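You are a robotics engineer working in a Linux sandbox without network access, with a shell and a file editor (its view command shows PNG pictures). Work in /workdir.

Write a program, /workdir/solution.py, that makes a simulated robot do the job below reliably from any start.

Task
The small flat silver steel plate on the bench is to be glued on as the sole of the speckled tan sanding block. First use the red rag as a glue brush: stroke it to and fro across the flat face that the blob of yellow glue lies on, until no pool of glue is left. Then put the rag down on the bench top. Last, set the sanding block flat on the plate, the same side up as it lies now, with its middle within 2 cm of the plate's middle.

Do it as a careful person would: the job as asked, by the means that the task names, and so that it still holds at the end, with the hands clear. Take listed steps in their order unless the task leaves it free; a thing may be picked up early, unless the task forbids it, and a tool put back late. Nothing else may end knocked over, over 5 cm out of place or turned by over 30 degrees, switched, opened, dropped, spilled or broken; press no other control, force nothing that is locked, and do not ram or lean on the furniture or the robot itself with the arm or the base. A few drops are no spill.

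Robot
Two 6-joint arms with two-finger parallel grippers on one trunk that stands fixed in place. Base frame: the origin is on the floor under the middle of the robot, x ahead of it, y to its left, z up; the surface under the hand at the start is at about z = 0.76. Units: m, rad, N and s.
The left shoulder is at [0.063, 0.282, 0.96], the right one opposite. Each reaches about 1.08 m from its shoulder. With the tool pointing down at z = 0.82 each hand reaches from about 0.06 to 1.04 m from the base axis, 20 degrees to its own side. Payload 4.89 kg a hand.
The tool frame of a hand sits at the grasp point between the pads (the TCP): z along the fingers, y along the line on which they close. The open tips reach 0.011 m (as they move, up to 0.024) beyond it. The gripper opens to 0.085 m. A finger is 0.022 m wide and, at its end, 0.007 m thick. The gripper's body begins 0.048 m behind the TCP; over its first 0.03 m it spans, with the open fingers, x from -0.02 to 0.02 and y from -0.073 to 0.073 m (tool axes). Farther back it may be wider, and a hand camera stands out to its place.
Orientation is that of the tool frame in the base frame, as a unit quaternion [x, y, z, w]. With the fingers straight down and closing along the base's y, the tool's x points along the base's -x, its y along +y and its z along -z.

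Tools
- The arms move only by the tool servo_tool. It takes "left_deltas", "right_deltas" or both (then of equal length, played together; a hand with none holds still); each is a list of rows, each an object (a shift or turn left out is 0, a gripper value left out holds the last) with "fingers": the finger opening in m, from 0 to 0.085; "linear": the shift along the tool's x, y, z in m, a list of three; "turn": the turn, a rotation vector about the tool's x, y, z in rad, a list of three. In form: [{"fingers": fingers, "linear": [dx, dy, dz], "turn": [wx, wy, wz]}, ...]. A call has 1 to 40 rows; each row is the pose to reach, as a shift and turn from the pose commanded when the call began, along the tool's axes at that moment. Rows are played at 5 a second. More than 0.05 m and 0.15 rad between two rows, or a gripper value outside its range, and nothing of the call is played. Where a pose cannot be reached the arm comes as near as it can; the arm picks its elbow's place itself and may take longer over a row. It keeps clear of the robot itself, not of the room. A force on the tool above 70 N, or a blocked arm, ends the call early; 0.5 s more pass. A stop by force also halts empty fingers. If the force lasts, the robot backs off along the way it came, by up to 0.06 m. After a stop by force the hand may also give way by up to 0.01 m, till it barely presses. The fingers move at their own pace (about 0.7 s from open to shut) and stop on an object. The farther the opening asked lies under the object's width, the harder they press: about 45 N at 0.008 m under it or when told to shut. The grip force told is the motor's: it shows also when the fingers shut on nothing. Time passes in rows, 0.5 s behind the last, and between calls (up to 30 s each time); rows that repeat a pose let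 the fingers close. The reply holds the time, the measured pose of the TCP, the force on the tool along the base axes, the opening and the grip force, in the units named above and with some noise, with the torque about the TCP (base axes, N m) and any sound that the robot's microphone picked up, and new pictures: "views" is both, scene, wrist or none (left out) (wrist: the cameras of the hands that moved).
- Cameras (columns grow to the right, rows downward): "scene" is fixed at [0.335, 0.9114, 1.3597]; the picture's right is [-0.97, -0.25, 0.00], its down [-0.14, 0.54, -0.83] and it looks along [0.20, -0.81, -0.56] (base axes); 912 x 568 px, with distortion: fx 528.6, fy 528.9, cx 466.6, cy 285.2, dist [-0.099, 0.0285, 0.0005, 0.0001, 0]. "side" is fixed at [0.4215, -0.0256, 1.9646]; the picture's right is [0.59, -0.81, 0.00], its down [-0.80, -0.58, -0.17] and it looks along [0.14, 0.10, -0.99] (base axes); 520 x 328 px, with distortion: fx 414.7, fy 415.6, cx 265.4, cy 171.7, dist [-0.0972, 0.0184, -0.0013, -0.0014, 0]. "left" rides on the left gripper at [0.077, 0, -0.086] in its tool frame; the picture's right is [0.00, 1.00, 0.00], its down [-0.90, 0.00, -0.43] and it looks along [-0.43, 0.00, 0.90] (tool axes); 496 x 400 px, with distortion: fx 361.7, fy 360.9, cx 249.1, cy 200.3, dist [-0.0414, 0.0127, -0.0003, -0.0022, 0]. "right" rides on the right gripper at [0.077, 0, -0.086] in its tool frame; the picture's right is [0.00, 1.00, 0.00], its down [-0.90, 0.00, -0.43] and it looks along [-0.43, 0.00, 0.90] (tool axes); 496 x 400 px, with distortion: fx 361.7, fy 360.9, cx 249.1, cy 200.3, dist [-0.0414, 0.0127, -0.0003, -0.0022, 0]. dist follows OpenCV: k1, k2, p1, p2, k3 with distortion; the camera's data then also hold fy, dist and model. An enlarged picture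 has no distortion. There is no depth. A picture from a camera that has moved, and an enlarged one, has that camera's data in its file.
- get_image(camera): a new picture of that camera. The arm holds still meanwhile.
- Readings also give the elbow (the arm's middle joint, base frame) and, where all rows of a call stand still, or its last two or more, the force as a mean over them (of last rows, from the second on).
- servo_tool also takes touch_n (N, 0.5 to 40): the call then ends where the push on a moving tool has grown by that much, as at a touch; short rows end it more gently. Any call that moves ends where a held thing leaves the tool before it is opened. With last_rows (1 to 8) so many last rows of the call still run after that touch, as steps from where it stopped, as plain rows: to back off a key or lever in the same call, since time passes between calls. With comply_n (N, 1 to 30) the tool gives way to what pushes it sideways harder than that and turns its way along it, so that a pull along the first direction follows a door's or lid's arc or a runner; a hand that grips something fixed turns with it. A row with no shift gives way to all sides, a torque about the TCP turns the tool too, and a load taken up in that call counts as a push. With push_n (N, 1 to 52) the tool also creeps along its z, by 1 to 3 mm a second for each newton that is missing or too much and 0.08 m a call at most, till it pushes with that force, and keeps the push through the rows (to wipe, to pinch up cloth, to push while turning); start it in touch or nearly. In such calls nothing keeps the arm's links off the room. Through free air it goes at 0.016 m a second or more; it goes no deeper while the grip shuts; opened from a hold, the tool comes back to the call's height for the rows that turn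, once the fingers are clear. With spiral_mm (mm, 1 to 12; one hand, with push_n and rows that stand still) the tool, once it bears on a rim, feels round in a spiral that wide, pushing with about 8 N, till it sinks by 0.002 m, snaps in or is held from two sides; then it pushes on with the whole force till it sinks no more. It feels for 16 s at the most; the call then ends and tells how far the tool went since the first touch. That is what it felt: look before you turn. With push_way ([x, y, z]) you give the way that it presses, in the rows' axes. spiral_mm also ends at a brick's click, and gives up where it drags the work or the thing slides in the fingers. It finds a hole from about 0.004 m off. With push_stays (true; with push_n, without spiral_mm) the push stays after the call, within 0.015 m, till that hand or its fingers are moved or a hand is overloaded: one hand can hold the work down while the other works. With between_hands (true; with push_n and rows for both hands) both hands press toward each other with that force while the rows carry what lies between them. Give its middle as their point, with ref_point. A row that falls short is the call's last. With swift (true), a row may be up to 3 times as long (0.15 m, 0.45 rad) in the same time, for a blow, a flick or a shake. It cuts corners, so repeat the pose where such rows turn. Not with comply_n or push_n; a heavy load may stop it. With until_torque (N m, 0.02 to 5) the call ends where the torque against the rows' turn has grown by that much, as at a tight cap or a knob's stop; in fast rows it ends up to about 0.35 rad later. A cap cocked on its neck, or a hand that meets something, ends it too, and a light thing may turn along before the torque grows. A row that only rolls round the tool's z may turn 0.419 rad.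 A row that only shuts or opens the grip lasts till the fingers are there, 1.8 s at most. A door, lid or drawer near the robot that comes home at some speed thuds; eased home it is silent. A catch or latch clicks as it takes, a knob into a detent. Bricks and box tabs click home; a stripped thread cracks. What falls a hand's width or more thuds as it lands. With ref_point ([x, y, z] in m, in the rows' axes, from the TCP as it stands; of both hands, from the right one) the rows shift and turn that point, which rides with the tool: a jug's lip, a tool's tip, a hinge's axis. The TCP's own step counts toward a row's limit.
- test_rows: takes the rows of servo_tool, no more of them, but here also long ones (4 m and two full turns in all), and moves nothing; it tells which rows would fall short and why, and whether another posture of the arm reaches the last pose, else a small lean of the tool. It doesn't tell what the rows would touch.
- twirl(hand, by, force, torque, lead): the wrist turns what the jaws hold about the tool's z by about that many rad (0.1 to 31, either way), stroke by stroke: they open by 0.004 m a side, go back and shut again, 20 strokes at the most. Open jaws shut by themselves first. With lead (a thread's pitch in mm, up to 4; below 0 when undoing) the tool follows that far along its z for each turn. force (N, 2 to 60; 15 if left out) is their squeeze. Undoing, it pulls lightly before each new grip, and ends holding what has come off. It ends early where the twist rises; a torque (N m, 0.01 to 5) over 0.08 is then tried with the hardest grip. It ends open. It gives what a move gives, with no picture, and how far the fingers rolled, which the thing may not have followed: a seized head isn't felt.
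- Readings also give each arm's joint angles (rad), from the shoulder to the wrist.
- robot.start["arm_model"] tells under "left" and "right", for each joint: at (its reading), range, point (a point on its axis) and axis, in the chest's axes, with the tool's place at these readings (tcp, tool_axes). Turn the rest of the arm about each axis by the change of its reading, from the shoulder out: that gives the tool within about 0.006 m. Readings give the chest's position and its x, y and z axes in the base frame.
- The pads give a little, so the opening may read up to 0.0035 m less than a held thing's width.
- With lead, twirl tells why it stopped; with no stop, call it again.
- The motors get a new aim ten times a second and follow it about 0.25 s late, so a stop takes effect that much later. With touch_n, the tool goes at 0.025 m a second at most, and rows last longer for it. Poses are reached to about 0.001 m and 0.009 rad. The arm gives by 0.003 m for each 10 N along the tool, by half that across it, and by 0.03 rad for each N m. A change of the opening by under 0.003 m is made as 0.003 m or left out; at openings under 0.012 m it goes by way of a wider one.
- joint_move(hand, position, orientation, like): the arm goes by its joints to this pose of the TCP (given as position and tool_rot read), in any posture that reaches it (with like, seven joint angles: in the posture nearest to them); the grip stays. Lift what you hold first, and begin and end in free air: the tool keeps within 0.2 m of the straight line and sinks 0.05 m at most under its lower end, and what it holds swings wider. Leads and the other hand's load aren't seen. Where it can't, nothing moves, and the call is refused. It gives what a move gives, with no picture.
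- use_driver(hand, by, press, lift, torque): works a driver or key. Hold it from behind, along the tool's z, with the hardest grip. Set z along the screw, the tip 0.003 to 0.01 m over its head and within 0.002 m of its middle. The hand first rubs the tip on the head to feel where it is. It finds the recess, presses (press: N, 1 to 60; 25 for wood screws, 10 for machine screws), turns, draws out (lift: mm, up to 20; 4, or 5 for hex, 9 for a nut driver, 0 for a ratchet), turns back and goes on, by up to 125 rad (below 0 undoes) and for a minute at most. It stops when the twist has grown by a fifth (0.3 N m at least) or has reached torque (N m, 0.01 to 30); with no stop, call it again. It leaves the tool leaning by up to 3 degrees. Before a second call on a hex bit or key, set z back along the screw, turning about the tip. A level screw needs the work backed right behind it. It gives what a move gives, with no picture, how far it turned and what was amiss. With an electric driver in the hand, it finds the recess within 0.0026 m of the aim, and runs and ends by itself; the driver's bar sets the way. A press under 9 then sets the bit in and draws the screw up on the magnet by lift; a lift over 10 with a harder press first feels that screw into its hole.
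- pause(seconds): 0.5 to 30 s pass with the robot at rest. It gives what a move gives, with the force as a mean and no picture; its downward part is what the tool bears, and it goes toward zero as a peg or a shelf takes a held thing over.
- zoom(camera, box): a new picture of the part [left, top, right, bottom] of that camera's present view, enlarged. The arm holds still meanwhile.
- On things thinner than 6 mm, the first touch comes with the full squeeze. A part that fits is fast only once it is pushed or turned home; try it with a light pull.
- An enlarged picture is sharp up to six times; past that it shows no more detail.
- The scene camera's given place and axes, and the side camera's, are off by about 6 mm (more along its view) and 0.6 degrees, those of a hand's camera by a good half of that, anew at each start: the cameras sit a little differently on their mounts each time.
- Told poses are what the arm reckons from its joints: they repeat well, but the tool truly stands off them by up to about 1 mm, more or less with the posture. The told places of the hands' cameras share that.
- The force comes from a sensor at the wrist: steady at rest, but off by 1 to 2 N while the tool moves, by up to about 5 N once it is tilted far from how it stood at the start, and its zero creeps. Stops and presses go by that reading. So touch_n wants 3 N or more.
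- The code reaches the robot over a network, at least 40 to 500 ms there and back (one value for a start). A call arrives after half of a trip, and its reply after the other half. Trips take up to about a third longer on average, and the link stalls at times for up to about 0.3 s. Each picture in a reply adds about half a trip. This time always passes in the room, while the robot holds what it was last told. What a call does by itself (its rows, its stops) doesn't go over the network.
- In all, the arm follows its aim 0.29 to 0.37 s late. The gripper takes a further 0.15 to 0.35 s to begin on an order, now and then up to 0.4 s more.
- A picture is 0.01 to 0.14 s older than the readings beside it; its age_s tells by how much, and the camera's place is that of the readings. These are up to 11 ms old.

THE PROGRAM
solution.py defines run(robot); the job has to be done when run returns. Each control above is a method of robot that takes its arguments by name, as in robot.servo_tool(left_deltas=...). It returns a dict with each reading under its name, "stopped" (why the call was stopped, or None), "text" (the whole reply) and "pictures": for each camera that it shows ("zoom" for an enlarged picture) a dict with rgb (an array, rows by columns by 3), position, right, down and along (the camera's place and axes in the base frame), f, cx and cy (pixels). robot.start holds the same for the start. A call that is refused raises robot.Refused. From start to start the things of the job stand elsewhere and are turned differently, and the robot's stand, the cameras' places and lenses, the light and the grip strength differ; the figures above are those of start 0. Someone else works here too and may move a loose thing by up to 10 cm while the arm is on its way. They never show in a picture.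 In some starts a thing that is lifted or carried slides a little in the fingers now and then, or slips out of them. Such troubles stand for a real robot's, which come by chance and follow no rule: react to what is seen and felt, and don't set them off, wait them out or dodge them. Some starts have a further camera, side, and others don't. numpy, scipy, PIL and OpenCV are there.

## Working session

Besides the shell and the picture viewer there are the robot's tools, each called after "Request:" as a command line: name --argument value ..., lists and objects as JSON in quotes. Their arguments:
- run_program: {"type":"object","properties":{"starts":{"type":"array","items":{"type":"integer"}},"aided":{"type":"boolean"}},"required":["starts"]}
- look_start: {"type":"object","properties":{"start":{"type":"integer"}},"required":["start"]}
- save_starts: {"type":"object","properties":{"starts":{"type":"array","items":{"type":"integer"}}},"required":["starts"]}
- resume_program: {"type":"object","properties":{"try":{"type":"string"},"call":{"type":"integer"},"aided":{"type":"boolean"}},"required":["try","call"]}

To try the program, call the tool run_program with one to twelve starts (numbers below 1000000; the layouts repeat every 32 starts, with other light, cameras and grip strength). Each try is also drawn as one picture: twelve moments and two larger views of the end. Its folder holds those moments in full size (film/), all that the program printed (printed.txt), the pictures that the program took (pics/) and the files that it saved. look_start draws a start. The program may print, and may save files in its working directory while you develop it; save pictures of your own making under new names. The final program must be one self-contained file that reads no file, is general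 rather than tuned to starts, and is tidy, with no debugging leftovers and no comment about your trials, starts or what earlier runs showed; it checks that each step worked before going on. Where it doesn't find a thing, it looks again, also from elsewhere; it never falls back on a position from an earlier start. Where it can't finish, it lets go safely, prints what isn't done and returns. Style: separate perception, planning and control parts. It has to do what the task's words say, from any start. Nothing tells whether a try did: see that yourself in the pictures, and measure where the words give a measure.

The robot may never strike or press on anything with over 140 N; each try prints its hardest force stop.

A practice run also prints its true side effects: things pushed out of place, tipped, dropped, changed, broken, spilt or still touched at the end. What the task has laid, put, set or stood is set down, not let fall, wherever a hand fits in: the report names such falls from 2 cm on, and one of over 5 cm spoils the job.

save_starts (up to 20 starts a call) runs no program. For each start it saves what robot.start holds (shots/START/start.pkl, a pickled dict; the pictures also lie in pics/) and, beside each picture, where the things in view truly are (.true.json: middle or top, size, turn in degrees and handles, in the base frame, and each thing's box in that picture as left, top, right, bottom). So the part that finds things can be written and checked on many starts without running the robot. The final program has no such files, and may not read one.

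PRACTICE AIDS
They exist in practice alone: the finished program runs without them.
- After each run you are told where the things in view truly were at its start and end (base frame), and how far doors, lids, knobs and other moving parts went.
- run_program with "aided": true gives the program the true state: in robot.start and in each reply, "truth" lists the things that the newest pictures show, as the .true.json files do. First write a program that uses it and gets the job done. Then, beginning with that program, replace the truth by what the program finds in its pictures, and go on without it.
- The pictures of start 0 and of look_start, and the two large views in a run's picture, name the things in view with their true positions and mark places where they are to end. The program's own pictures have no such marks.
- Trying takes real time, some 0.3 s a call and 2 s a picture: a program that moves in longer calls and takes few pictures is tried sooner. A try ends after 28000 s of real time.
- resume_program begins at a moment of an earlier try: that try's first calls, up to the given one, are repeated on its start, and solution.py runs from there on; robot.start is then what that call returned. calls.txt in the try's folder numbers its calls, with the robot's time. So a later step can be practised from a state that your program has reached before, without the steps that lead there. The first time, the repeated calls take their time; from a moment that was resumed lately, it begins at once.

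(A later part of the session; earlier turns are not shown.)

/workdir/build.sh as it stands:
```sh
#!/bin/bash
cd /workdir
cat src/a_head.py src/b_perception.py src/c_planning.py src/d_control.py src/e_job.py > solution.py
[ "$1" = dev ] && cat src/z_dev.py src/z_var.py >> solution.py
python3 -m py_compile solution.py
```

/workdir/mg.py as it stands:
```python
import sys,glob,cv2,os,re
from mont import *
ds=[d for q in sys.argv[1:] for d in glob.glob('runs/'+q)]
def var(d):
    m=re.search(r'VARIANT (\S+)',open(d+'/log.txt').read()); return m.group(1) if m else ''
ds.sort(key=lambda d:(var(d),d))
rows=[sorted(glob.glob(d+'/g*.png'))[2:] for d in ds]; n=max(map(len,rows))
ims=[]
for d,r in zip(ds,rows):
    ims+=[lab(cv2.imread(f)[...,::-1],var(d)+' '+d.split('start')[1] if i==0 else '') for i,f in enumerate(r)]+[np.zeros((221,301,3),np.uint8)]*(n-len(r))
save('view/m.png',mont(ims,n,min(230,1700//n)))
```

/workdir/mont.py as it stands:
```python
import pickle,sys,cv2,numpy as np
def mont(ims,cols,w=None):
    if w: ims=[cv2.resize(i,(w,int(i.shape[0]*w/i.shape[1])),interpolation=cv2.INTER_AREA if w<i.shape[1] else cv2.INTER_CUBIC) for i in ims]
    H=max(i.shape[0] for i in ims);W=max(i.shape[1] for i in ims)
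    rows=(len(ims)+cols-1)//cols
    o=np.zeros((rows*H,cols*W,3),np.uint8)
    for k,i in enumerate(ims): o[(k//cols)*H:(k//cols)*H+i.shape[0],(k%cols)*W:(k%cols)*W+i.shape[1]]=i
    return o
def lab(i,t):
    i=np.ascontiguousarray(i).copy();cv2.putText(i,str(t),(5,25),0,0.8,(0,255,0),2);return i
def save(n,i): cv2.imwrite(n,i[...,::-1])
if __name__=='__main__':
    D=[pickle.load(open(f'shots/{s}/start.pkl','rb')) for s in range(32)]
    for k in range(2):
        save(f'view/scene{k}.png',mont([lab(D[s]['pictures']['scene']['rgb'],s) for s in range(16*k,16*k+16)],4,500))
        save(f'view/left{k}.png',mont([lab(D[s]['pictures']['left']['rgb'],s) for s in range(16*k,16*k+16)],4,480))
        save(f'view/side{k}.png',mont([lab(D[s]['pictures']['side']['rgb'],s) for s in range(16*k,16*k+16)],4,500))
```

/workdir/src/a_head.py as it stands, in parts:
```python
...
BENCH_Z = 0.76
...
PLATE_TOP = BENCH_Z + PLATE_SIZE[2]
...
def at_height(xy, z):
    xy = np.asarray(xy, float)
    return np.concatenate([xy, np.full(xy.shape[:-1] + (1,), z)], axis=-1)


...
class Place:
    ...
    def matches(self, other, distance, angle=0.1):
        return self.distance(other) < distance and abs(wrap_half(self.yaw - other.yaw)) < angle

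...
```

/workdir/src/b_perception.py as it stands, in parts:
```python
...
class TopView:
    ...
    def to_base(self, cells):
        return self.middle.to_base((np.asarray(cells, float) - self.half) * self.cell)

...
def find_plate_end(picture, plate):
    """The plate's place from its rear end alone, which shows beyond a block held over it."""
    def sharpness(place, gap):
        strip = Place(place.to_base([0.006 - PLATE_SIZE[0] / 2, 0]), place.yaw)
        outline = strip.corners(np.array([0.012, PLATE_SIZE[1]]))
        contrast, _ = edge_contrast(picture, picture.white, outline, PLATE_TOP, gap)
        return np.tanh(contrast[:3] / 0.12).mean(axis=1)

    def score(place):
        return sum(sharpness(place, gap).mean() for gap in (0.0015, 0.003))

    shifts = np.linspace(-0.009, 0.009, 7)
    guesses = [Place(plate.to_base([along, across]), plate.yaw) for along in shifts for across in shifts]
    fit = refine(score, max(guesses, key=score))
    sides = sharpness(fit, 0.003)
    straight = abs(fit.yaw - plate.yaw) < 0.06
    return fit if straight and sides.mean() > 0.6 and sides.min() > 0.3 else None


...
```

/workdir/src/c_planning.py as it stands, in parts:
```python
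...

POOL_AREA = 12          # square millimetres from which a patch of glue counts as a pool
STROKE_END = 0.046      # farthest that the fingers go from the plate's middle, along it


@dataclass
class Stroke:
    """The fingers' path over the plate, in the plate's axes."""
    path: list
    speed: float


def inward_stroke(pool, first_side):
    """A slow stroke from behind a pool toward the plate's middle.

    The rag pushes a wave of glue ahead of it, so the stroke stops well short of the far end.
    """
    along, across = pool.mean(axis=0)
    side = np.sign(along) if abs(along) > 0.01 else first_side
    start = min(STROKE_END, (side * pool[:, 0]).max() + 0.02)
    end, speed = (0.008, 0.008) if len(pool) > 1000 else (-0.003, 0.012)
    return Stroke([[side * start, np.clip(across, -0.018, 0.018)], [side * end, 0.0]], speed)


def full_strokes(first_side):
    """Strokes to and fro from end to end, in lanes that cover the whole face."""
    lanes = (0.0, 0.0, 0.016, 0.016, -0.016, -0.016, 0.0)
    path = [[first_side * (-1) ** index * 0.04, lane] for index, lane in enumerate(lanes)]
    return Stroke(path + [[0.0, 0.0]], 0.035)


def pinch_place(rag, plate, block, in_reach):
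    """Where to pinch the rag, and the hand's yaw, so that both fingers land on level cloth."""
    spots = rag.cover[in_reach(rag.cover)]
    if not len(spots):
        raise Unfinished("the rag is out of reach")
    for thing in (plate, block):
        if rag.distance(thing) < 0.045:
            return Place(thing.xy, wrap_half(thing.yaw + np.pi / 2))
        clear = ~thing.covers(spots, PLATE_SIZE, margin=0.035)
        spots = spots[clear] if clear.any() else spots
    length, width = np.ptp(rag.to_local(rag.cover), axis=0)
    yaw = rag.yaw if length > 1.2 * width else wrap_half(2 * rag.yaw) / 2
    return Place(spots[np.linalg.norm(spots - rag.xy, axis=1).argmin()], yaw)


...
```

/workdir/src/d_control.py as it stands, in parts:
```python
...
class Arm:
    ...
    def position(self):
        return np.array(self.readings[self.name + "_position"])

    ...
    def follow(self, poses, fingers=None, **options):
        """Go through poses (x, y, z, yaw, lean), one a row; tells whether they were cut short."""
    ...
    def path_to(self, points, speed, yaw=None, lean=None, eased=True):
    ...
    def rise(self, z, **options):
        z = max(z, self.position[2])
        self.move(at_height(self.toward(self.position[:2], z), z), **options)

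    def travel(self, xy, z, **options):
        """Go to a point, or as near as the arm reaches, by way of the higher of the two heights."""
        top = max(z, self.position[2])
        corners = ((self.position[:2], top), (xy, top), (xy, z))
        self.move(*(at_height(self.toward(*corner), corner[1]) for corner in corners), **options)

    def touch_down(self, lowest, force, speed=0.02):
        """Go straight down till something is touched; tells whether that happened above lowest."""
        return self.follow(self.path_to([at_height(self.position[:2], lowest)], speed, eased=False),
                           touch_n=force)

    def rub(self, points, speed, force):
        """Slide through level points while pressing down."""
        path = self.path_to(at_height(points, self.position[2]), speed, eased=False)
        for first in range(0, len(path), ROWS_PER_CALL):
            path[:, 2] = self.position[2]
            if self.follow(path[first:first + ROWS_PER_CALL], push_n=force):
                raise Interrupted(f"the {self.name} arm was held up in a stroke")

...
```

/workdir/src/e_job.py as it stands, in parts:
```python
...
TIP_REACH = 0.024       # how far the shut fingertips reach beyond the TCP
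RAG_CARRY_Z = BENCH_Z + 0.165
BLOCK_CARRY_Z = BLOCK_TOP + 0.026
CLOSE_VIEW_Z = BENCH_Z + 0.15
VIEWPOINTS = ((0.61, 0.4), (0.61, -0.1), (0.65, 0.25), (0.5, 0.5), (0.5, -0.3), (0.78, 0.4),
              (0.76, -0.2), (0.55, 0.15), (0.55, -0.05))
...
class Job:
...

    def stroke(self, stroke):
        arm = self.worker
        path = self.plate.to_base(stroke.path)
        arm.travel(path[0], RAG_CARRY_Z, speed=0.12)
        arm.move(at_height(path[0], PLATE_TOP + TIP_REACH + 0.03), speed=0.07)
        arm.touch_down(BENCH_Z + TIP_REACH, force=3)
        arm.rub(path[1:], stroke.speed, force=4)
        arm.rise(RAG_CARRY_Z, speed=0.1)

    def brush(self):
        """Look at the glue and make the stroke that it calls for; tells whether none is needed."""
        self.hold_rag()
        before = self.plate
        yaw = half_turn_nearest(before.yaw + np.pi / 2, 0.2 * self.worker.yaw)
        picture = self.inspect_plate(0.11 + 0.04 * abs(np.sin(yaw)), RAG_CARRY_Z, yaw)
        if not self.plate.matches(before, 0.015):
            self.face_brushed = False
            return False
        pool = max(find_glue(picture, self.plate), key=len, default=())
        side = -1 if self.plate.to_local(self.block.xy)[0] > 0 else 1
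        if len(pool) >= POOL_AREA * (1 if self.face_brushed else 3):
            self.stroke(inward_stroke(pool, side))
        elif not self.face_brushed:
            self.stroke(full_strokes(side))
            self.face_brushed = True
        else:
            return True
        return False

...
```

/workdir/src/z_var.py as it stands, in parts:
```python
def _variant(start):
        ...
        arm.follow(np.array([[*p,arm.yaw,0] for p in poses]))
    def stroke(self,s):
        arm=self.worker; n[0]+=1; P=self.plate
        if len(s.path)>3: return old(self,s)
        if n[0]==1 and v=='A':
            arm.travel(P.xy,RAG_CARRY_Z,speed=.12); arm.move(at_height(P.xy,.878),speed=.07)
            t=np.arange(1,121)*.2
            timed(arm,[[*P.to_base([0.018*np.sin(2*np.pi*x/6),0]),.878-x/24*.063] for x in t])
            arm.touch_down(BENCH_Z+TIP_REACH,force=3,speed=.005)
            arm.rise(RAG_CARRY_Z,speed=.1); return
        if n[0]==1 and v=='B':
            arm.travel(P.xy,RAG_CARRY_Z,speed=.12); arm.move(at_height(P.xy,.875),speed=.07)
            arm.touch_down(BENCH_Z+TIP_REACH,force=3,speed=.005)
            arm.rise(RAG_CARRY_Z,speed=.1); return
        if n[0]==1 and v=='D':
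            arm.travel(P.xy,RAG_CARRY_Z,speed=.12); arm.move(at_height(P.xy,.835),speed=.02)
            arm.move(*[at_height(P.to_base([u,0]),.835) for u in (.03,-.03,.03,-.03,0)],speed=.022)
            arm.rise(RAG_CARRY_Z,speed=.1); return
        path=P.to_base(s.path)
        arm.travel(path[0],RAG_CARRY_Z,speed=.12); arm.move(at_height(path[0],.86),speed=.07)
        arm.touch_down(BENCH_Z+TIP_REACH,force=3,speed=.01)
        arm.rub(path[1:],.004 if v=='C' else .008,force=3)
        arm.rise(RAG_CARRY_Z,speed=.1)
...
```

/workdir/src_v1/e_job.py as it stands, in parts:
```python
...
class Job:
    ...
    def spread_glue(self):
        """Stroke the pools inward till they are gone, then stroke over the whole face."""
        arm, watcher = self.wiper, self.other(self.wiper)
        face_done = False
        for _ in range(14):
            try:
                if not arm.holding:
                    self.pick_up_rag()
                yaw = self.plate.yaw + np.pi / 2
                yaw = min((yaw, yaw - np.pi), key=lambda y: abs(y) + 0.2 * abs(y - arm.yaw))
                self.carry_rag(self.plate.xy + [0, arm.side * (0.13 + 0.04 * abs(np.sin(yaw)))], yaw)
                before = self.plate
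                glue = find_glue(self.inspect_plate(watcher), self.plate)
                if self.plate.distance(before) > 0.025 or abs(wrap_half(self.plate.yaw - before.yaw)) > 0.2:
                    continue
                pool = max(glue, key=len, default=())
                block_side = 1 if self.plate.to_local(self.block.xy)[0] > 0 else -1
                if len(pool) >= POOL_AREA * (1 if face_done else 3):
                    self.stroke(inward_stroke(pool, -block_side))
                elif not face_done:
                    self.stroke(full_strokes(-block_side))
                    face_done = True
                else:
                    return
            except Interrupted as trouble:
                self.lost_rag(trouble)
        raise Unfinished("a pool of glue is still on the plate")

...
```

View /workdir/view/m.png

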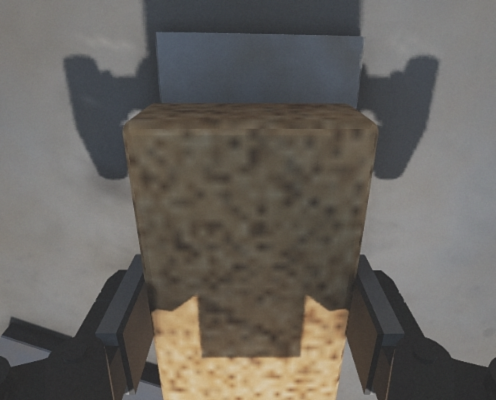

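```bash
cd /workdir && python3 - <<'EOF'
p='src/b_perception.py'
s=open(p).read()
s=s.replace('''    straight = abs(fit.yaw - plate.yaw) < 0.06
    return fit if straight and sides.mean() > 0.6 and sides.min() > 0.3 else None
''','''    return fit if fit.matches(plate, 0.011, 0.06) and sides.mean() > 0.6 and sides.min() > 0.3 else None
''')
open(p,'w').write(s)

p='src/c_planning.py'
s=open(p).read()
a=s.index('POOL_AREA'); b=s.index('def pinch_place')
s=s[:a]+'''POOL_AREA = 12          # square millimetres from which a patch of glue counts as a pool
BLOB_AREA = 700         # and from which it is too large to be pushed along
STROKE_END = 0.046      # farthest that the fingers go from the plate's middle, along it


@dataclass
class Stroke:
    """The fingers' path in the plate's axes: while the rag is lowered, and then pressed on."""
    lowering: list
    pressing: list
    speed: float = 0.008


def short_strokes(pool):
    """Light strokes to and fro over the blob, so that the rag takes it up without spilling it."""
    middle = pool.mean(axis=0)
    return Stroke([middle + [0.018 * side, 0] for side in (0, 1, -1, 1, -1, 1, -1, 1, -1, 0)], [])


def inward_stroke(pool, first_side):
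    """A slow stroke from behind a pool to the plate's middle, as the rag pushes glue ahead of it."""
    along, across = pool.mean(axis=0)
    side = np.sign(along) if abs(along) > 0.01 else first_side
    start = [side * min(STROKE_END, (side * pool[:, 0]).max() + 0.02), np.clip(across, -0.018, 0.018)]
    return Stroke([start], [[-side * 0.003, 0.0]])


def full_strokes(first_side):
    """Strokes to and fro from end to end, in lanes that cover the whole face."""
    lanes = (0.0, 0.0, 0.016, 0.016, -0.016, -0.016, 0.0)
    path = [[first_side * (-1) ** index * 0.04, lane] for index, lane in enumerate(lanes)]
    return Stroke(path[:1], path[1:] + [[0.0, 0.0]], speed=0.03)


'''+s[b:]
open(p,'w').write(s)

p='src/d_control.py'
s=open(p).read()
s=s.replace('''    def touch_down(self, lowest, force, speed=0.02):
        """Go straight down till something is touched; tells whether that happened above lowest."""
        return self.follow(self.path_to([at_height(self.position[:2], lowest)], speed, eased=False),
                           touch_n=force)
''','''    def touch_down(self, lowest, force, speed=0.02, by_way_of=()):
        """Go down till something is touched; tells whether that happened above lowest."""
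        points = [self.position, *by_way_of]
        points.append(at_height(points[-1][:2], lowest))
        return self.follow(self.path_to(points, speed, eased=False), touch_n=force)
''')
open(p,'w').write(s)

p='src/e_job.py'
s=open(p).read()
a=s.index('    def stroke('); b=s.index('    def brush(')
s=s[:a]+'''    def stroke(self, stroke):
        """Lower the rag slowly, since a quick landing squeezes glue over the edge, and brush."""
        arm = self.worker
        way_down = np.column_stack([self.plate.to_base(stroke.lowering),
                                    np.linspace(RAG_HANGING_Z, RAG_LYING_Z, len(stroke.lowering))])
        arm.travel(way_down[0, :2], RAG_HANGING_Z, speed=0.1)
        arm.touch_down(BENCH_Z + TIP_REACH, force=3, speed=0.011, by_way_of=way_down)
        if stroke.pressing:
            arm.rub(self.plate.to_base(stroke.pressing), stroke.speed, force=3.5)
        arm.rise(RAG_CARRY_Z, speed=0.1)

'''+s[b:]
s=s.replace('''        if len(pool) >= POOL_AREA * (1 if self.face_brushed else 3):
''','''        if len(pool) >= BLOB_AREA:
            self.stroke(short_strokes(pool))
        elif len(pool) >= POOL_AREA * (1 if self.face_brushed else 3):
''')
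s=s.replace('''RAG_CARRY_Z = BENCH_Z + 0.165
''','''RAG_CARRY_Z = BENCH_Z + 0.165
RAG_HANGING_Z = PLATE_TOP + 0.115       # the TCP's height at which the rag's hem meets the plate
RAG_LYING_Z = PLATE_TOP + 0.045         # and at which all its slack lies on it
''')
s=s.replace("0.11 + 0.04 * abs","0.13 + 0.04 * abs")
open(p,'w').write(s)
open('src/z_var.py','w').write('\ndef _variant(start): pass\n')
EOF
./build.sh dev
```

```text
(no output)
```

Request:
run_program --starts '[1000,1001,1002,1003,1004,1005,1006,1007,1008,1009]'

```text
start 1000: the program ran to its end; ended at 238 s after 83 calls; force stops 0; side effects: none; picture: runs/011_start1000/film.png
truly, at the start (base frame, m): shop rag middle [0.613, -0.132, 0.763], its own corners [[0.515, -0.039, 0.763], [0.519, -0.225, 0.763], [0.705, -0.222, 0.765], [0.701, -0.037, 0.763]], 100% lying open; steel bench top top [0.835, 0.08, 0.76], turned -90.0 degrees; sanding block middle [0.681, 0.322, 0.775], turned -90.0 degrees; steel plate middle [0.63, 0.15, 0.764], turned -90.0 degrees; flat bar middle [0.762, 0.3, 0.765], turned -89.0 degrees; square bar middle [0.815, 0.31, 0.767], turned -91.0 degrees; wire brush middle [0.905, -0.17, 0.78], turned -88.0 degrees; spring steel strip middle [0.872, 0.29, 0.764], turned -90.0 degrees; grinder switch middle [0.921, -0.55, 0.8], turned to -22.0 degrees (shut -22.0, open 22.0); cross-peen hammer middle [0.806, -0.158, 0.776], turned -93.0 degrees; grinding wheel middle [1.0, -0.55, 0.91], turned to 0.0 degrees (shut 0.0, open 360.0); pipe wrench middle [0.978, 0.315, 0.773], turned -90.0 degrees; hand file middle [0.965, -0.178, 0.769], turned -91.0 degrees; soapstone stick middle [1.03, -0.3, 0.762], turned -82.0 degrees; wrench jaw middle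 [0.988, 0.132, 0.777], slid to -0.0 (shut -0.012, open 0.03); wrench nut middle [1.003, 0.185, 0.777], turned to -0.0 degrees (shut -1080.0, open 2700.0)
truly, at the end (base frame, m): shop rag middle [0.598, -0.156, 0.776], its own corners [[0.542, -0.119, 0.763], [0.553, -0.184, 0.763], [0.69, -0.178, 0.765], [0.633, -0.118, 0.763]], 34% lying open; steel bench top top [0.835, 0.08, 0.76], turned -90.0 degrees; sanding block middle [0.628, 0.149, 0.783], turned -90.0 degrees; steel plate middle [0.63, 0.15, 0.764], turned -90.0 degrees; flat bar middle [0.762, 0.3, 0.765], turned -89.0 degrees; square bar middle [0.815, 0.31, 0.767], turned -91.0 degrees; cross-peen hammer middle [0.806, -0.158, 0.776], turned -93.0 degrees; spring steel strip middle [0.872, 0.29, 0.764], turned -90.0 degrees; right bench drawer middle [0.628, -0.17, 0.644], slid to 0.0 (shut 0.0, open 0.33); wrench jaw middle [0.988, 0.132, 0.777], slid to -0.0 (shut -0.012, open 0.03); pipe wrench middle [0.978, 0.315, 0.773], turned -90.0 degrees; wire brush middle [0.905, -0.17, 0.78], turned -88.0 degrees; wrench nut middle [1.003, 0.185, 0.777], turned to -0.0 degrees (shut -1080.0, open 2700.0)
truly, parts that move: grinder switch turns from -22 (shut) to 22 (open) degrees: -22 at the start, -22 to -22 on the way, -22 at the end; grinding wheel turns from 0 (shut) to 360 (open) degrees: 0 at the start, 0 to 0 on the way, 0 at the end; wrench jaw slides from -12 (shut) to 30 (open) mm: -0 at the start, -0 to -0 on the way, -0 at the end; wrench nut turns from -1080 (shut) to 2700 (open) degrees: -0 at the start, -0 to -0 on the way, -0 at the end; right bench drawer slides from 0 (shut) to 330 (open) mm: 0 at the start, 0 to 0 on the way, 0 at the end; left bench drawer slides from 0 (shut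) to 330 (open) mm: 0 at the start, 0 to 0 on the way, 0 at the end; box jaw tongs rein turns from -7 (shut) to 28 (open) degrees: -0.1 at the start, -0.1 to -0.1 on the way, -0.1 at the end
Done: the glue is spread, the rag is down and the block lies on the plate.

start 1001: the program ran to its end; ended at 250 s after 83 calls; force stops 0; side effects: none; picture: runs/011_start1001/film.png
truly, at the start (base frame, m): shop rag middle [0.613, -0.082, 0.763], its own corners [[0.515, 0.011, 0.763], [0.519, -0.175, 0.763], [0.705, -0.172, 0.765], [0.701, 0.013, 0.763]], 100% lying open; steel bench top top [0.835, 0.13, 0.76], turned -90.0 degrees; sanding block middle [0.613, 0.324, 0.775], turned -90.0 degrees; steel plate middle [0.617, 0.195, 0.764], turned -172.0 degrees; cross-peen hammer middle [0.806, -0.108, 0.776], turned -93.0 degrees; right bench drawer middle [0.628, -0.12, 0.644], slid to 0.0 (shut 0.0, open 0.33); flat bar middle [0.762, 0.35, 0.765], turned -89.0 degrees; wire brush middle [0.905, -0.12, 0.78], turned -88.0 degrees; square bar middle [0.815, 0.36, 0.767], turned -91.0 degrees
truly, at the end (base frame, m): shop rag middle [0.618, -0.075, 0.773], its own corners [[0.537, -0.038, 0.766], [0.537, -0.144, 0.763], [0.667, -0.117, 0.763], [0.679, -0.026, 0.763]], 50% lying open; steel bench top top [0.835, 0.13, 0.76], turned -90.0 degrees; sanding block middle [0.617, 0.198, 0.783], turned -173.0 degrees; steel plate middle [0.617, 0.195, 0.764], turned -172.0 degrees; flat bar middle [0.762, 0.35, 0.765], turned -89.0 degrees; square bar middle [0.815, 0.36, 0.767], turned -91.0 degrees; cross-peen hammer middle [0.806, -0.108, 0.776], turned -93.0 degrees; spring steel strip middle [0.872, 0.34, 0.764], turned -90.0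 degrees; right bench drawer middle [0.628, -0.12, 0.644], slid to 0.0 (shut 0.0, open 0.33); wrench jaw middle [0.988, 0.182, 0.777], slid to -0.0 (shut -0.012, open 0.03); pipe wrench middle [0.978, 0.365, 0.773], turned -90.0 degrees; wire brush middle [0.905, -0.12, 0.78], turned -88.0 degrees; wrench nut middle [1.003, 0.235, 0.777], turned to -0.0 degrees (shut -1080.0, open 2700.0)
truly, parts that move: right bench drawer slides from 0 (shut) to 330 (open) mm: 0 at the start, 0 to 0 on the way, 0 at the end; left bench drawer slides from 0 (shut) to 330 (open) mm: 0 at the start, 0 to 0 on the way, 0 at the end; wrench nut turns from -1080 (shut) to 2700 (open) degrees: -0 at the start, -0 to -0 on the way, -0 at the end; wrench jaw slides from -12 (shut) to 30 (open) mm: -0 at the start, -0 to -0 on the way, -0 at the end; box jaw tongs rein turns from -7 (shut) to 28 (open) degrees: -0.1 at the start, -0.1 to -0.1 on the way, -0.1 at the end
Done: the glue is spread, the rag is down and the block lies on the plate.

start 1002: the program ran to its end; ended at 233 s after 83 calls; force stops 0; side effects: none; picture: runs/011_start1002/film.png
truly, at the start (base frame, m): shop rag middle [0.613, -0.032, 0.763], its own corners [[0.515, 0.061, 0.763], [0.519, -0.125, 0.763], [0.705, -0.122, 0.765], [0.701, 0.063, 0.763]], 100% lying open; steel bench top top [0.835, 0.18, 0.76], turned -90.0 degrees; sanding block middle [0.579, 0.543, 0.775], turned -90.0 degrees; steel plate middle [0.63, 0.25, 0.764], turned -90.0 degrees; cross-peen hammer middle [0.806, -0.058, 0.776], turned -93.0 degrees; flat bar middle [0.762, 0.4, 0.765], turned -89.0 degrees; wire brush middle [0.905, -0.07, 0.78], turned -88.0 degrees; square bar middle [0.815,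 0.41, 0.767], turned -91.0 degrees; spring steel strip middle [0.872, 0.39, 0.764], turned -90.0 degrees; hand file middle [0.965, -0.078, 0.769], turned -91.0 degrees; left bench drawer middle [0.628, 0.71, 0.644], slid to 0.0 (shut 0.0, open 0.33); center punch middle [1.028, -0.043, 0.766], turned 3.0 degrees
truly, at the end (base frame, m): shop rag middle [0.617, -0.021, 0.776], its own corners [[0.513, -0.008, 0.766], [0.544, -0.065, 0.763], [0.697, -0.011, 0.763], [0.671, 0.046, 0.763]], 39% lying open; steel bench top top [0.835, 0.18, 0.76], turned -90.0 degrees; sanding block middle [0.627, 0.248, 0.783], turned -89.0 degrees; steel plate middle [0.63, 0.25, 0.764], turned -90.0 degrees; flat bar middle [0.762, 0.4, 0.765], turned -89.0 degrees; square bar middle [0.815, 0.41, 0.767], turned -91.0 degrees; cross-peen hammer middle [0.806, -0.058, 0.776], turned -93.0 degrees; spring steel strip middle [0.872, 0.39, 0.764], turned -90.0 degrees; right bench drawer middle [0.628, -0.07, 0.644], slid to 0.0 (shut 0.0, open 0.33); wrench jaw middle [0.988, 0.232, 0.777], slid to -0.0 (shut -0.012, open 0.03); pipe wrench middle [0.978, 0.415, 0.773], turned -90.0 degrees; wire brush middle [0.905, -0.07, 0.78], turned -88.0 degrees; wrench nut middle [1.003, 0.285, 0.777], turned to -0.0 degrees (shut -1080.0, open 2700.0)
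truly, parts that move: left bench drawer slides from 0 (shut) to 330 (open) mm: 0 at the start, 0 to 0 on the way, 0 at the end; right bench drawer slides from 0 (shut) to 330 (open) mm: 0 at the start, 0 to 0 on the way, 0 at the end; wrench nut turns from -1080 (shut) to 2700 (open) degrees: -0 at the start, -0 to -0 on the way, -0 at the end; wrench jaw slides from -12 (shut) to 30 (open) mm: -0 at the start, -0 to -0 on the way, -0 at the end; box jaw tongs rein turns from -7 (shut) to 28 (open) degrees: -0.1 at the start, -0.1 to -0.1 on the way, -0.1 at the end
Done: the glue is spread, the rag is down and the block lies on the plate.

start 1003: the program ran to its end; ended at 270 s after 102 calls; force stops 0; side effects: none; picture: runs/011_start1003/film.png
truly, at the start (base frame, m): shop rag middle [0.613, -0.082, 0.763], its own corners [[0.515, 0.011, 0.763], [0.519, -0.175, 0.763], [0.705, -0.172, 0.765], [0.701, 0.013, 0.763]], 100% lying open; steel bench top top [0.835, 0.13, 0.76], turned -90.0 degrees; sanding block middle [0.541, 0.52, 0.775], turned -90.0 degrees; steel plate middle [0.616, 0.209, 0.764], turned -148.0 degrees; flat bar middle [0.762, 0.35, 0.765], turned -89.0 degrees; square bar middle [0.815, 0.36, 0.767], turned -91.0 degrees; spring steel strip middle [0.872, 0.34, 0.764], turned -90.0 degrees; cross-peen hammer middle [0.806, -0.108, 0.776], turned -93.0 degrees; left bench drawer middle [0.628, 0.66, 0.644], slid to 0.0 (shut 0.0, open 0.33); wire brush middle [0.905, -0.12, 0.78], turned -88.0 degrees; pipe wrench middle [0.978, 0.365, 0.773], turned -90.0 degrees; oil quench can middle [0.555, 0.875, 0.93], turned -80.0 degrees
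truly, at the end (base frame, m): shop rag middle [0.614, -0.063, 0.776], its own corners [[0.513, -0.057, 0.766], [0.557, -0.098, 0.763], [0.664, -0.086, 0.763], [0.687, -0.014, 0.763]], 36% lying open; steel bench top top [0.835, 0.13, 0.76], turned -90.0 degrees; sanding block middle [0.614, 0.203, 0.783], turned -148.0 degrees; steel plate middle [0.616, 0.209, 0.764], turned -148.0 degrees; flat bar middle [0.762, 0.35, 0.765], turned -89.0 degrees; square bar middle [0.815, 0.36, 0.767], turned -91.0 degrees; cross-peen hammer middle [0.806, -0.108, 0.776], turned -93.0 degrees; spring steel strip middle [0.872, 0.34, 0.764], turned -90.0 degrees; right bench drawer middle [0.628, -0.12, 0.644], slid to 0.0 (shut 0.0, open 0.33); pipe wrench middle [0.978, 0.365, 0.773], turned -90.0 degrees; wrench jaw middle [0.988, 0.182, 0.777], slid to -0.0 (shut -0.012, open 0.03); wire brush middle [0.905, -0.12, 0.78], turned -88.0 degrees; wrench nut middle [1.003, 0.235, 0.777], turned to -0.0 degrees (shut -1080.0, open 2700.0)
truly, parts that move: left bench drawer slides from 0 (shut) to 330 (open) mm: 0 at the start, 0 to 0 on the way, 0 at the end; right bench drawer slides from 0 (shut) to 330 (open) mm: 0 at the start, 0 to 0 on the way, 0 at the end; wrench nut turns from -1080 (shut) to 2700 (open) degrees: -0 at the start, -0 to -0 on the way, -0 at the end; wrench jaw slides from -12 (shut) to 30 (open) mm: -0 at the start, -0 to -0 on the way, -0 at the end; box jaw tongs rein turns from -7 (shut) to 28 (open) degrees: -0.1 at the start, -0.1 to -0.1 on the way, -0.1 at the end
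Trying again: the left hand lost what it held.
Done: the glue is spread, the rag is down and the block lies on the plate.

start 1004: the program ran to its end; ended at 214 s after 80 calls; force stops 0; side effects: none; picture: runs/011_start1004/film.png
truly, at the start (base frame, m): shop rag middle [0.663, -0.132, 0.763], its own corners [[0.565, -0.039, 0.763], [0.569, -0.225, 0.763], [0.755, -0.222, 0.765], [0.751, -0.037, 0.763]], 100% lying open; steel bench top top [0.885, 0.08, 0.76], turned -90.0 degrees; sanding block middle [0.605, 0.371, 0.775], turned -90.0 degrees; steel plate middle [0.673, 0.164, 0.764], turned 170.0 degrees; flat bar middle [0.812, 0.3, 0.765], turned -89.0 degrees; square bar middle [0.865, 0.31, 0.767], turned -91.0 degrees; spring steel strip middle [0.922, 0.29, 0.764], turned -90.0 degrees; right bench drawer middle [0.678, -0.17, 0.644], slid to 0.0 (shut 0.0, open 0.33); pipe wrench middle [1.028, 0.315, 0.773], turned -90.0 degrees; cross-peen hammer middle [0.856, -0.158, 0.776], turned -93.0 degrees
truly, at the end (base frame, m): shop rag middle [0.653, -0.148, 0.774], its own corners [[0.606, -0.1, 0.763], [0.595, -0.143, 0.763], [0.754, -0.16, 0.764], [0.658, -0.143, 0.763]], 45% lying open; steel bench top top [0.885, 0.08, 0.76], turned -90.0 degrees; sanding block middle [0.669, 0.162, 0.783], turned 170.0 degrees; steel plate middle [0.673, 0.164, 0.764], turned 170.0 degrees; flat bar middle [0.812, 0.3, 0.765], turned -89.0 degrees; square bar middle [0.865, 0.31, 0.767], turned -91.0 degrees; cross-peen hammer middle [0.856, -0.158, 0.776], turned -93.0 degrees; spring steel strip middle [0.922, 0.29, 0.764], turned -90.0 degrees; right bench drawer middle [0.678, -0.17, 0.644], slid to 0.0 (shut 0.0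, open 0.33); pipe wrench middle [1.028, 0.315, 0.773], turned -90.0 degrees; wrench jaw middle [1.038, 0.132, 0.777], slid to -0.0 (shut -0.012, open 0.03); wire brush middle [0.955, -0.17, 0.78], turned -88.0 degrees; wrench nut middle [1.053, 0.185, 0.777], turned to -0.0 degrees (shut -1080.0, open 2700.0)
truly, parts that move: right bench drawer slides from 0 (shut) to 330 (open) mm: 0 at the start, 0 to 0 on the way, 0 at the end; left bench drawer slides from 0 (shut) to 330 (open) mm: 0 at the start, 0 to 0 on the way, 0 at the end; wrench nut turns from -1080 (shut) to 2700 (open) degrees: -0 at the start, -0 to -0 on the way, -0 at the end; wrench jaw slides from -12 (shut) to 30 (open) mm: -0 at the start, -0 to -0 on the way, -0 at the end; box jaw tongs rein turns from -7 (shut) to 28 (open) degrees: -0.1 at the start, -0.1 to -0.1 on the way, -0.1 at the end
Done: the glue is spread, the rag is down and the block lies on the plate.

start 1005: the program ran to its end; ended at 220 s after 76 calls; force stops 0; side effects: none; picture: runs/011_start1005/film.png
truly, at the start (base frame, m): shop rag middle [0.663, -0.132, 0.763], its own corners [[0.565, -0.039, 0.763], [0.569, -0.225, 0.763], [0.755, -0.222, 0.765], [0.751, -0.037, 0.763]], 100% lying open; steel bench top top [0.885, 0.08, 0.76], turned -90.0 degrees; sanding block middle [0.605, 0.319, 0.775], turned -90.0 degrees; steel plate middle [0.668, 0.141, 0.764], turned -137.0 degrees; flat bar middle [0.812, 0.3, 0.765], turned -89.0 degrees; wire brush middle [0.955, -0.17, 0.78], turned -88.0 degrees; cross-peen hammer middle [0.856, -0.158, 0.776], turned -93.0 degrees; square bar middle [0.865, 0.31, 0.767], turned -91.0 degrees; spring steel strip middle [0.922, 0.29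, 0.764], turned -90.0 degrees; hand file middle [1.015, -0.178, 0.769], turned -91.0 degrees
truly, at the end (base frame, m): shop rag middle [0.667, -0.1, 0.777], its own corners [[0.567, -0.087, 0.765], [0.596, -0.14, 0.763], [0.736, -0.148, 0.767], [0.666, -0.089, 0.762]], 38% lying open; steel bench top top [0.885, 0.08, 0.76], turned -90.0 degrees; sanding block middle [0.67, 0.137, 0.783], turned -138.0 degrees; steel plate middle [0.668, 0.141, 0.764], turned -137.0 degrees; flat bar middle [0.812, 0.3, 0.765], turned -89.0 degrees; cross-peen hammer middle [0.856, -0.158, 0.776], turned -93.0 degrees; square bar middle [0.865, 0.31, 0.767], turned -91.0 degrees; spring steel strip middle [0.922, 0.29, 0.764], turned -90.0 degrees; right bench drawer middle [0.678, -0.17, 0.644], slid to 0.0 (shut 0.0, open 0.33); wrench jaw middle [1.038, 0.132, 0.777], slid to -0.0 (shut -0.012, open 0.03); wire brush middle [0.955, -0.17, 0.78], turned -88.0 degrees; pipe wrench middle [1.028, 0.315, 0.773], turned -90.0 degrees; wrench nut middle [1.053, 0.185, 0.777], turned to -0.0 degrees (shut -1080.0, open 2700.0)
truly, parts that move: right bench drawer slides from 0 (shut) to 330 (open) mm: 0 at the start, 0 to 0 on the way, 0 at the end; left bench drawer slides from 0 (shut) to 330 (open) mm: 0 at the start, 0 to 0 on the way, 0 at the end; wrench nut turns from -1080 (shut) to 2700 (open) degrees: -0 at the start, -0 to -0 on the way, -0 at the end; wrench jaw slides from -12 (shut) to 30 (open) mm: -0 at the start, -0 to -0 on the way, -0 at the end
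Done: the glue is spread, the rag is down and the block lies on the plate.

start 1006: the program ran to its end; ended at 230 s after 83 calls; force stops 0; side effects: none; picture: runs/011_start1006/film.png
truly, at the start (base frame, m): shop rag middle [0.613, -0.032, 0.763], its own corners [[0.515, 0.061, 0.763], [0.519, -0.125, 0.763], [0.705, -0.122, 0.765], [0.701, 0.063, 0.763]], 100% lying open; steel bench top top [0.835, 0.18, 0.76], turned -90.0 degrees; sanding block middle [0.569, 0.635, 0.775], turned -90.0 degrees; steel plate middle [0.63, 0.25, 0.764], turned -90.0 degrees; flat bar middle [0.762, 0.4, 0.765], turned -89.0 degrees; square bar middle [0.815, 0.41, 0.767], turned -91.0 degrees; spring steel strip middle [0.872, 0.39, 0.764], turned -90.0 degrees; cross-peen hammer middle [0.806, -0.058, 0.776], turned -93.0 degrees; right bench drawer middle [0.628, -0.07, 0.644], slid to 0.0 (shut 0.0, open 0.33); wire brush middle [0.905, -0.07, 0.78], turned -88.0 degrees
truly, at the end (base frame, m): shop rag middle [0.615, -0.026, 0.774], its own corners [[0.515, 0.006, 0.767], [0.541, -0.06, 0.763], [0.694, -0.073, 0.765], [0.634, -0.01, 0.763]], 45% lying open; steel bench top top [0.835, 0.18, 0.76], turned -90.0 degrees; sanding block middle [0.629, 0.25, 0.783], turned -90.0 degrees; steel plate middle [0.63, 0.25, 0.764], turned -90.0 degrees; flat bar middle [0.762, 0.4, 0.765], turned -89.0 degrees; square bar middle [0.815, 0.41, 0.767], turned -91.0 degrees; cross-peen hammer middle [0.806, -0.058, 0.776], turned -93.0 degrees; spring steel strip middle [0.872, 0.39, 0.764], turned -90.0 degrees; wrench jaw middle [0.988, 0.232, 0.777], slid to -0.0 (shut -0.012, open 0.03); pipe wrench middle [0.978, 0.415, 0.773], turned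 -90.0 degrees; wire brush middle [0.905, -0.07, 0.78], turned -88.0 degrees; wrench nut middle [1.003, 0.285, 0.777], turned to -0.0 degrees (shut -1080.0, open 2700.0)
truly, parts that move: right bench drawer slides from 0 (shut) to 330 (open) mm: 0 at the start, 0 to 0 on the way, 0 at the end; wrench nut turns from -1080 (shut) to 2700 (open) degrees: -0 at the start, -0 to -0 on the way, -0 at the end; wrench jaw slides from -12 (shut) to 30 (open) mm: -0 at the start, -0 to -0 on the way, -0 at the end; left bench drawer slides from 0 (shut) to 330 (open) mm: 0 at the start, 0 to 0 on the way, 0 at the end; box jaw tongs rein turns from -7 (shut) to 28 (open) degrees: -0.1 at the start, -0.1 to -0.1 on the way, -0.1 at the end
Done: the glue is spread, the rag is down and the block lies on the plate.

start 1007: the program ran to its end; ended at 228 s after 83 calls; force stops 0; side effects: none; picture: runs/011_start1007/film.png
truly, at the start (base frame, m): shop rag middle [0.613, -0.082, 0.763], its own corners [[0.515, 0.011, 0.763], [0.519, -0.175, 0.763], [0.705, -0.172, 0.765], [0.701, 0.013, 0.763]], 100% lying open; steel bench top top [0.835, 0.13, 0.76], turned -90.0 degrees; sanding block middle [0.656, 0.39, 0.775], turned -90.0 degrees; steel plate middle [0.623, 0.185, 0.764], turned 78.0 degrees; flat bar middle [0.762, 0.35, 0.765], turned -89.0 degrees; square bar middle [0.815, 0.36, 0.767], turned -91.0 degrees; wire brush middle [0.905, -0.12, 0.78], turned -88.0 degrees; spring steel strip middle [0.872, 0.34, 0.764], turned -90.0 degrees; cross-peen hammer middle [0.806, -0.108, 0.776], turned -93.0 degrees; grinder switch middle [0.921, -0.5, 0.8], turned to -22.0 degrees (shut -22.0, open 22.0); right bench drawer middle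 [0.628, -0.12, 0.644], slid to 0.0 (shut 0.0, open 0.33); pipe wrench middle [0.978, 0.365, 0.773], turned -90.0 degrees; grinding wheel middle [1.0, -0.5, 0.91], turned to 0.0 degrees (shut 0.0, open 360.0); hand file middle [0.965, -0.128, 0.769], turned -91.0 degrees; soapstone stick middle [1.03, -0.25, 0.762], turned -82.0 degrees; bench grinder plug middle [0.737, -0.65, 0.84], turned 90.0 degrees
truly, at the end (base frame, m): shop rag middle [0.615, -0.054, 0.776], its own corners [[0.555, 0.001, 0.764], [0.531, -0.093, 0.763], [0.663, -0.088, 0.763], [0.69, -0.054, 0.763]], 38% lying open; steel bench top top [0.835, 0.13, 0.76], turned -90.0 degrees; sanding block middle [0.625, 0.183, 0.783], turned -101.0 degrees; steel plate middle [0.623, 0.185, 0.764], turned 78.0 degrees; flat bar middle [0.762, 0.35, 0.765], turned -89.0 degrees; cross-peen hammer middle [0.806, -0.108, 0.776], turned -93.0 degrees; square bar middle [0.815, 0.36, 0.767], turned -91.0 degrees; spring steel strip middle [0.872, 0.34, 0.764], turned -90.0 degrees; right bench drawer middle [0.628, -0.12, 0.644], slid to 0.0 (shut 0.0, open 0.33); wrench jaw middle [0.988, 0.182, 0.777], slid to -0.0 (shut -0.012, open 0.03); wire brush middle [0.905, -0.12, 0.78], turned -88.0 degrees; pipe wrench middle [0.978, 0.365, 0.773], turned -90.0 degrees; wrench nut middle [1.003, 0.235, 0.777], turned to -0.0 degrees (shut -1080.0, open 2700.0)
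truly, parts that move: grinder switch turns from -22 (shut) to 22 (open) degrees: -22 at the start, -22 to -22 on the way, -22 at the end; right bench drawer slides from 0 (shut) to 330 (open) mm: 0 at the start, 0 to 0 on the way, 0 at the end; grinding wheel turns from 0 (shut) to 360 (open) degrees: 0 at the start, 0 to 0 on the way, 0 at the end; wrench nut turns from -1080 (shut) to 2700 (open) degrees: -0 at the start, -0 to -0 on the way, -0 at the end; wrench jaw slides from -12 (shut) to 30 (open) mm: -0 at the start, -0 to -0 on the way, -0 at the end; left bench drawer slides from 0 (shut) to 330 (open) mm: 0 at the start, 0 to 0 on the way, 0 at the end
Done: the glue is spread, the rag is down and the block lies on the plate.

start 1008: the program ran to its end; ended at 256 s after 83 calls; force stops 0; side effects: none; picture: runs/011_start1008/film.png
truly, at the start (base frame, m): shop rag middle [0.663, -0.032, 0.763], its own corners [[0.565, 0.061, 0.763], [0.569, -0.125, 0.763], [0.755, -0.122, 0.765], [0.751, 0.063, 0.763]], 100% lying open; steel bench top top [0.885, 0.18, 0.76], turned -90.0 degrees; sanding block middle [0.691, 0.383, 0.775], turned -90.0 degrees; steel plate middle [0.68, 0.25, 0.764], turned -90.0 degrees; flat bar middle [0.812, 0.4, 0.765], turned -89.0 degrees; square bar middle [0.865, 0.41, 0.767], turned -91.0 degrees; spring steel strip middle [0.922, 0.39, 0.764], turned -90.0 degrees; right bench drawer middle [0.678, -0.07, 0.644], slid to 0.0 (shut 0.0, open 0.33); cross-peen hammer middle [0.856, -0.058, 0.776], turned -93.0 degrees; wire brush middle [0.955, -0.07, 0.78], turned -88.0 degrees; pipe wrench middle [1.028, 0.415, 0.773], turned -90.0 degrees; wrench jaw middle [1.038, 0.232, 0.777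], slid to -0.0 (shut -0.012, open 0.03); wrench nut middle [1.053, 0.285, 0.777], turned to -0.0 degrees (shut -1080.0, open 2700.0)
truly, at the end (base frame, m): shop rag middle [0.673, -0.006, 0.778], its own corners [[0.571, -0.019, 0.763], [0.636, -0.069, 0.764], [0.74, -0.044, 0.765], [0.693, 0.011, 0.762]], 38% lying open; steel bench top top [0.885, 0.18, 0.76], turned -90.0 degrees; sanding block middle [0.679, 0.249, 0.783], turned -90.0 degrees; steel plate middle [0.68, 0.25, 0.764], turned -90.0 degrees; flat bar middle [0.812, 0.4, 0.765], turned -89.0 degrees; square bar middle [0.865, 0.41, 0.767], turned -91.0 degrees; cross-peen hammer middle [0.856, -0.058, 0.776], turned -93.0 degrees; spring steel strip middle [0.922, 0.39, 0.764], turned -90.0 degrees; wrench jaw middle [1.038, 0.232, 0.777], slid to -0.0 (shut -0.012, open 0.03); pipe wrench middle [1.028, 0.415, 0.773], turned -90.0 degrees; wire brush middle [0.955, -0.07, 0.78], turned -88.0 degrees; wrench nut middle [1.053, 0.285, 0.777], turned to -0.0 degrees (shut -1080.0, open 2700.0)
truly, parts that move: right bench drawer slides from 0 (shut) to 330 (open) mm: 0 at the start, 0 to 0 on the way, 0 at the end; wrench jaw slides from -12 (shut) to 30 (open) mm: -0 at the start, -0 to -0 on the way, -0 at the end; wrench nut turns from -1080 (shut) to 2700 (open) degrees: -0 at the start, -0 to -0 on the way, -0 at the end; left bench drawer slides from 0 (shut) to 330 (open) mm: 0 at the start, 0 to 0 on the way, 0 at the end; box jaw tongs rein turns from -7 (shut) to 28 (open) degrees: -0.1 at the start, -0.1 to -0.1 on the way, -0.1 at the end
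Done: the glue is spread, the rag is down and the block lies on the plate.

start 1009: the program ran to its end; ended at 216 s after 76 calls; force stops 0; side effects: none; picture: runs/011_start1009/film.png
truly, at the start (base frame, m): shop rag middle [0.613, -0.032, 0.763], its own corners [[0.515, 0.061, 0.763], [0.519, -0.125, 0.763], [0.705, -0.122, 0.765], [0.701, 0.063, 0.763]], 100% lying open; steel bench top top [0.835, 0.18, 0.76], turned -90.0 degrees; sanding block middle [0.607, 0.614, 0.775], turned -90.0 degrees; steel plate middle [0.627, 0.262, 0.764], turned -148.0 degrees; flat bar middle [0.762, 0.4, 0.765], turned -89.0 degrees; square bar middle [0.815, 0.41, 0.767], turned -91.0 degrees; wire brush middle [0.905, -0.07, 0.78], turned -88.0 degrees; cross-peen hammer middle [0.806, -0.058, 0.776], turned -93.0 degrees; spring steel strip middle [0.872, 0.39, 0.764], turned -90.0 degrees; hand file middle [0.965, -0.078, 0.769], turned -91.0 degrees; soapstone stick middle [1.03, -0.2, 0.762], turned -82.0 degrees; center punch middle [1.028, -0.043, 0.766], turned 3.0 degrees
truly, at the end (base frame, m): shop rag middle [0.616, -0.007, 0.777], its own corners [[0.571, 0.06, 0.763], [0.537, -0.039, 0.763], [0.705, -0.004, 0.763], [0.67, 0.049, 0.768]], 38% lying open; steel bench top top [0.835, 0.18, 0.76], turned -90.0 degrees; sanding block middle [0.626, 0.26, 0.783], turned -147.0 degrees; steel plate middle [0.627, 0.262, 0.764], turned -148.0 degrees; flat bar middle [0.762, 0.4, 0.765], turned -89.0 degrees; square bar middle [0.815, 0.41, 0.767], turned -91.0 degrees; cross-peen hammer middle [0.806, -0.058, 0.776], turned -93.0 degrees; spring steel strip middle [0.872, 0.39, 0.764], turned -90.0 degrees; right bench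 drawer middle [0.628, -0.07, 0.644], slid to 0.0 (shut 0.0, open 0.33); pipe wrench middle [0.978, 0.415, 0.773], turned -90.0 degrees; wrench jaw middle [0.988, 0.232, 0.777], slid to -0.0 (shut -0.012, open 0.03); wire brush middle [0.905, -0.07, 0.78], turned -88.0 degrees; wrench nut middle [1.003, 0.285, 0.777], turned to -0.0 degrees (shut -1080.0, open 2700.0)
truly, parts that move: right bench drawer slides from 0 (shut) to 330 (open) mm: 0 at the start, 0 to 0 on the way, 0 at the end; left bench drawer slides from 0 (shut) to 330 (open) mm: 0 at the start, 0 to 0 on the way, 0 at the end; wrench nut turns from -1080 (shut) to 2700 (open) degrees: -0 at the start, -0 to -0 on the way, -0 at the end; wrench jaw slides from -12 (shut) to 30 (open) mm: -0 at the start, -0 to -0 on the way, -0 at the end; box jaw tongs rein turns from -7 (shut) to 28 (open) degrees: -0.1 at the start, -0.1 to -0.1 on the way, -0.1 at the end
Done: the glue is spread, the rag is down and the block lies on the plate.
```

```bash
cd /workdir && python3 mg.py '011*' && cat > lg.sh <<'EOF'
#!/bin/bash
sed 's/np.float64//g; s/Place//g; s/array//g; s/<attempt//; s/<retry//; s/<spread_glue//; s/<set_block//; s/<place_block//' runs/$1/log.txt | sed -E 's/([0-9]\.[0-9]{4})[0-9]+/\1/g' | cut -c1-${2:-190}
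EOF
chmod +x lg.sh; ./lg.sh 011_start1003 330 | grep -n -B6 -A32 -E "left (the|leaves)|slip|lost|no longer|held thing|leave" | head -70
```

```text
79-65 t=206.7 left move<grip_block<pick_up_block p=[0.5407, 0.5238, 0.8143] F=[0.2, -0.6, 0.0] op=0.0852 g=0.1  
80-66 t=208.6 left touch_down<grip_block<pick_up_block p=[0.541, 0.5237, 0.7899] F=[0.2, -0.3, 0.0] op=0.0852 g=0.1  
81-67 t=211.1 left grip<grip_block<pick_up_block p=[0.541, 0.5237, 0.79] F=[0.6, -0.4, 0.6] op=0.0628 g=35.9  
82-68 get_image left look<grip_block<pick_up_block
83-   held [-0.001  0.   ]
84-69 t=213.3 left move<rise<grip_block<pick_up_block p=[0.5411, 0.5236, 0.8162] F=[-0.4, -0.9, -0.6] op=0.0628 g=35.7  
85:70 t=215.9 left move<travel<inspect_plate<line_block_up p=[0.593, 0.399, 0.816] F=[0.3, -0.4, 0.5] op=0.0504 g=0.0 stopped in row 8 (left hand): the held thing left the tool; the commanded pose is now the measured one 
86-71 pause  move<travel<inspect_plate<line_block_up
87-72 t=219.7 left move<rise<pick_up_block p=[0.5929, 0.3986, 0.8344] F=[0.4, -0.7, 0.2] op=0.0852 g=0.0  
88-73 t=221.4 left move<travel<pick_up_block p=[0.5929, 0.3995, 0.9105] F=[0.5, -0.6, -0.5] op=0.0852 g=0.0  
89-74 get_image left look<pick_up_block
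90-   block (xy=([0.5764, 0.4533]), yaw=(1.4807)) 0.65
91-75 t=223.1 left move<rise<pick_up_block p=[0.5929, 0.3994, 0.9105] F=[0.6, -0.9, -0.2] op=0.0852 g=0.0  
92-76 t=224.6 left move<travel<pick_up_block p=[0.5766, 0.4534, 0.9094] F=[-0.7, -1.3, 0.6] op=0.0852 g=0.0  
93-77 get_image left look<pick_up_block
94-   block (xy=([0.575 , 0.4552]), yaw=(1.4803)) 0.7
95-78 t=226.8 left move<travel<pick_up_block p=[0.5752, 0.4553, 0.8355] F=[-0.4, -0.7, 0.8] op=0.0852 g=0.0  
96-79 get_image left look<pick_up_block
97-   block (xy=([0.5765, 0.456 ]), yaw=(1.4830)) 0.44
98-80 t=228.7 left move<grip_block<pick_up_block p=[0.5764, 0.4559, 0.8147] F=[0.1, -0.8, 0.1] op=0.0852 g=0.0  
99-81 t=230.6 left touch_down<grip_block<pick_up_block p=[0.5762, 0.456, 0.7908] F=[-0.1, -0.6, 0.6] op=0.0852 g=0.0  
100-82 t=233.3 left grip<grip_block<pick_up_block p=[0.5761, 0.456, 0.791] F=[-0.4, -0.4, 1.4] op=0.062 g=35.9  
101-83 get_image left look<grip_block<pick_up_block
102-   held [-0. -0.]
103-84 t=235.5 left move<rise<grip_block<pick_up_block p=[0.5759, 0.4556, 0.8152] F=[0.2, -0.4, -0.1] op=0.062 g=35.8  
104-85 t=238.1 left move<travel<inspect_plate<line_block_up p=[0.6148, 0.3456, 0.8158] F=[0.3, -0.8, -0.4] op=0.062 g=36.6  
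105-86 t=242.8 right move<travel<watch<inspect_plate p=[0.5647, -0.0641, 1.0501] F=[0.2, 1.4, 1.7] op=0.0852 g=0.1  
106-87 get_image right look<watch<inspect_plate<line_block_up
107-88 zoom right watch<inspect_plate<line_block_up
108-89 t=246.9 left move<travel<line_block_up p=[0.6285, 0.2143, 0.8157] F=[0.7, -0.2, 0.5] op=0.062 g=35.9  
109-90 get_image left look<line_block_up
110-   end (xy=([0.615 , 0.2052]), yaw=(0.5665)) -> None
111-91 t=250.0 left move<travel<inspect_plate<line_block_up p=[0.6155, 0.345, 0.8162] F=[0.1, -1.2, -0.7] op=0.062 g=36.0  
112-92 zoom right watch<inspect_plate<line_block_up
113-93 t=253.5 left move<travel<line_block_up p=[0.6283, 0.214, 0.8154] F=[-0.7, -0.3, 0.0] op=0.062 g=35.9  
114-94 get_image left look<line_block_up
115-   end (xy=([0.615, 0.205]), yaw=(0.5645)) -> None
116-   held [-0.001  0.   ]
117-95 t=255.6 left move<line_block_up p=[0.6162, 0.2049, 0.8161] F=[0.9, -0.3, -0.2] op=0.062 g=35.6  
```

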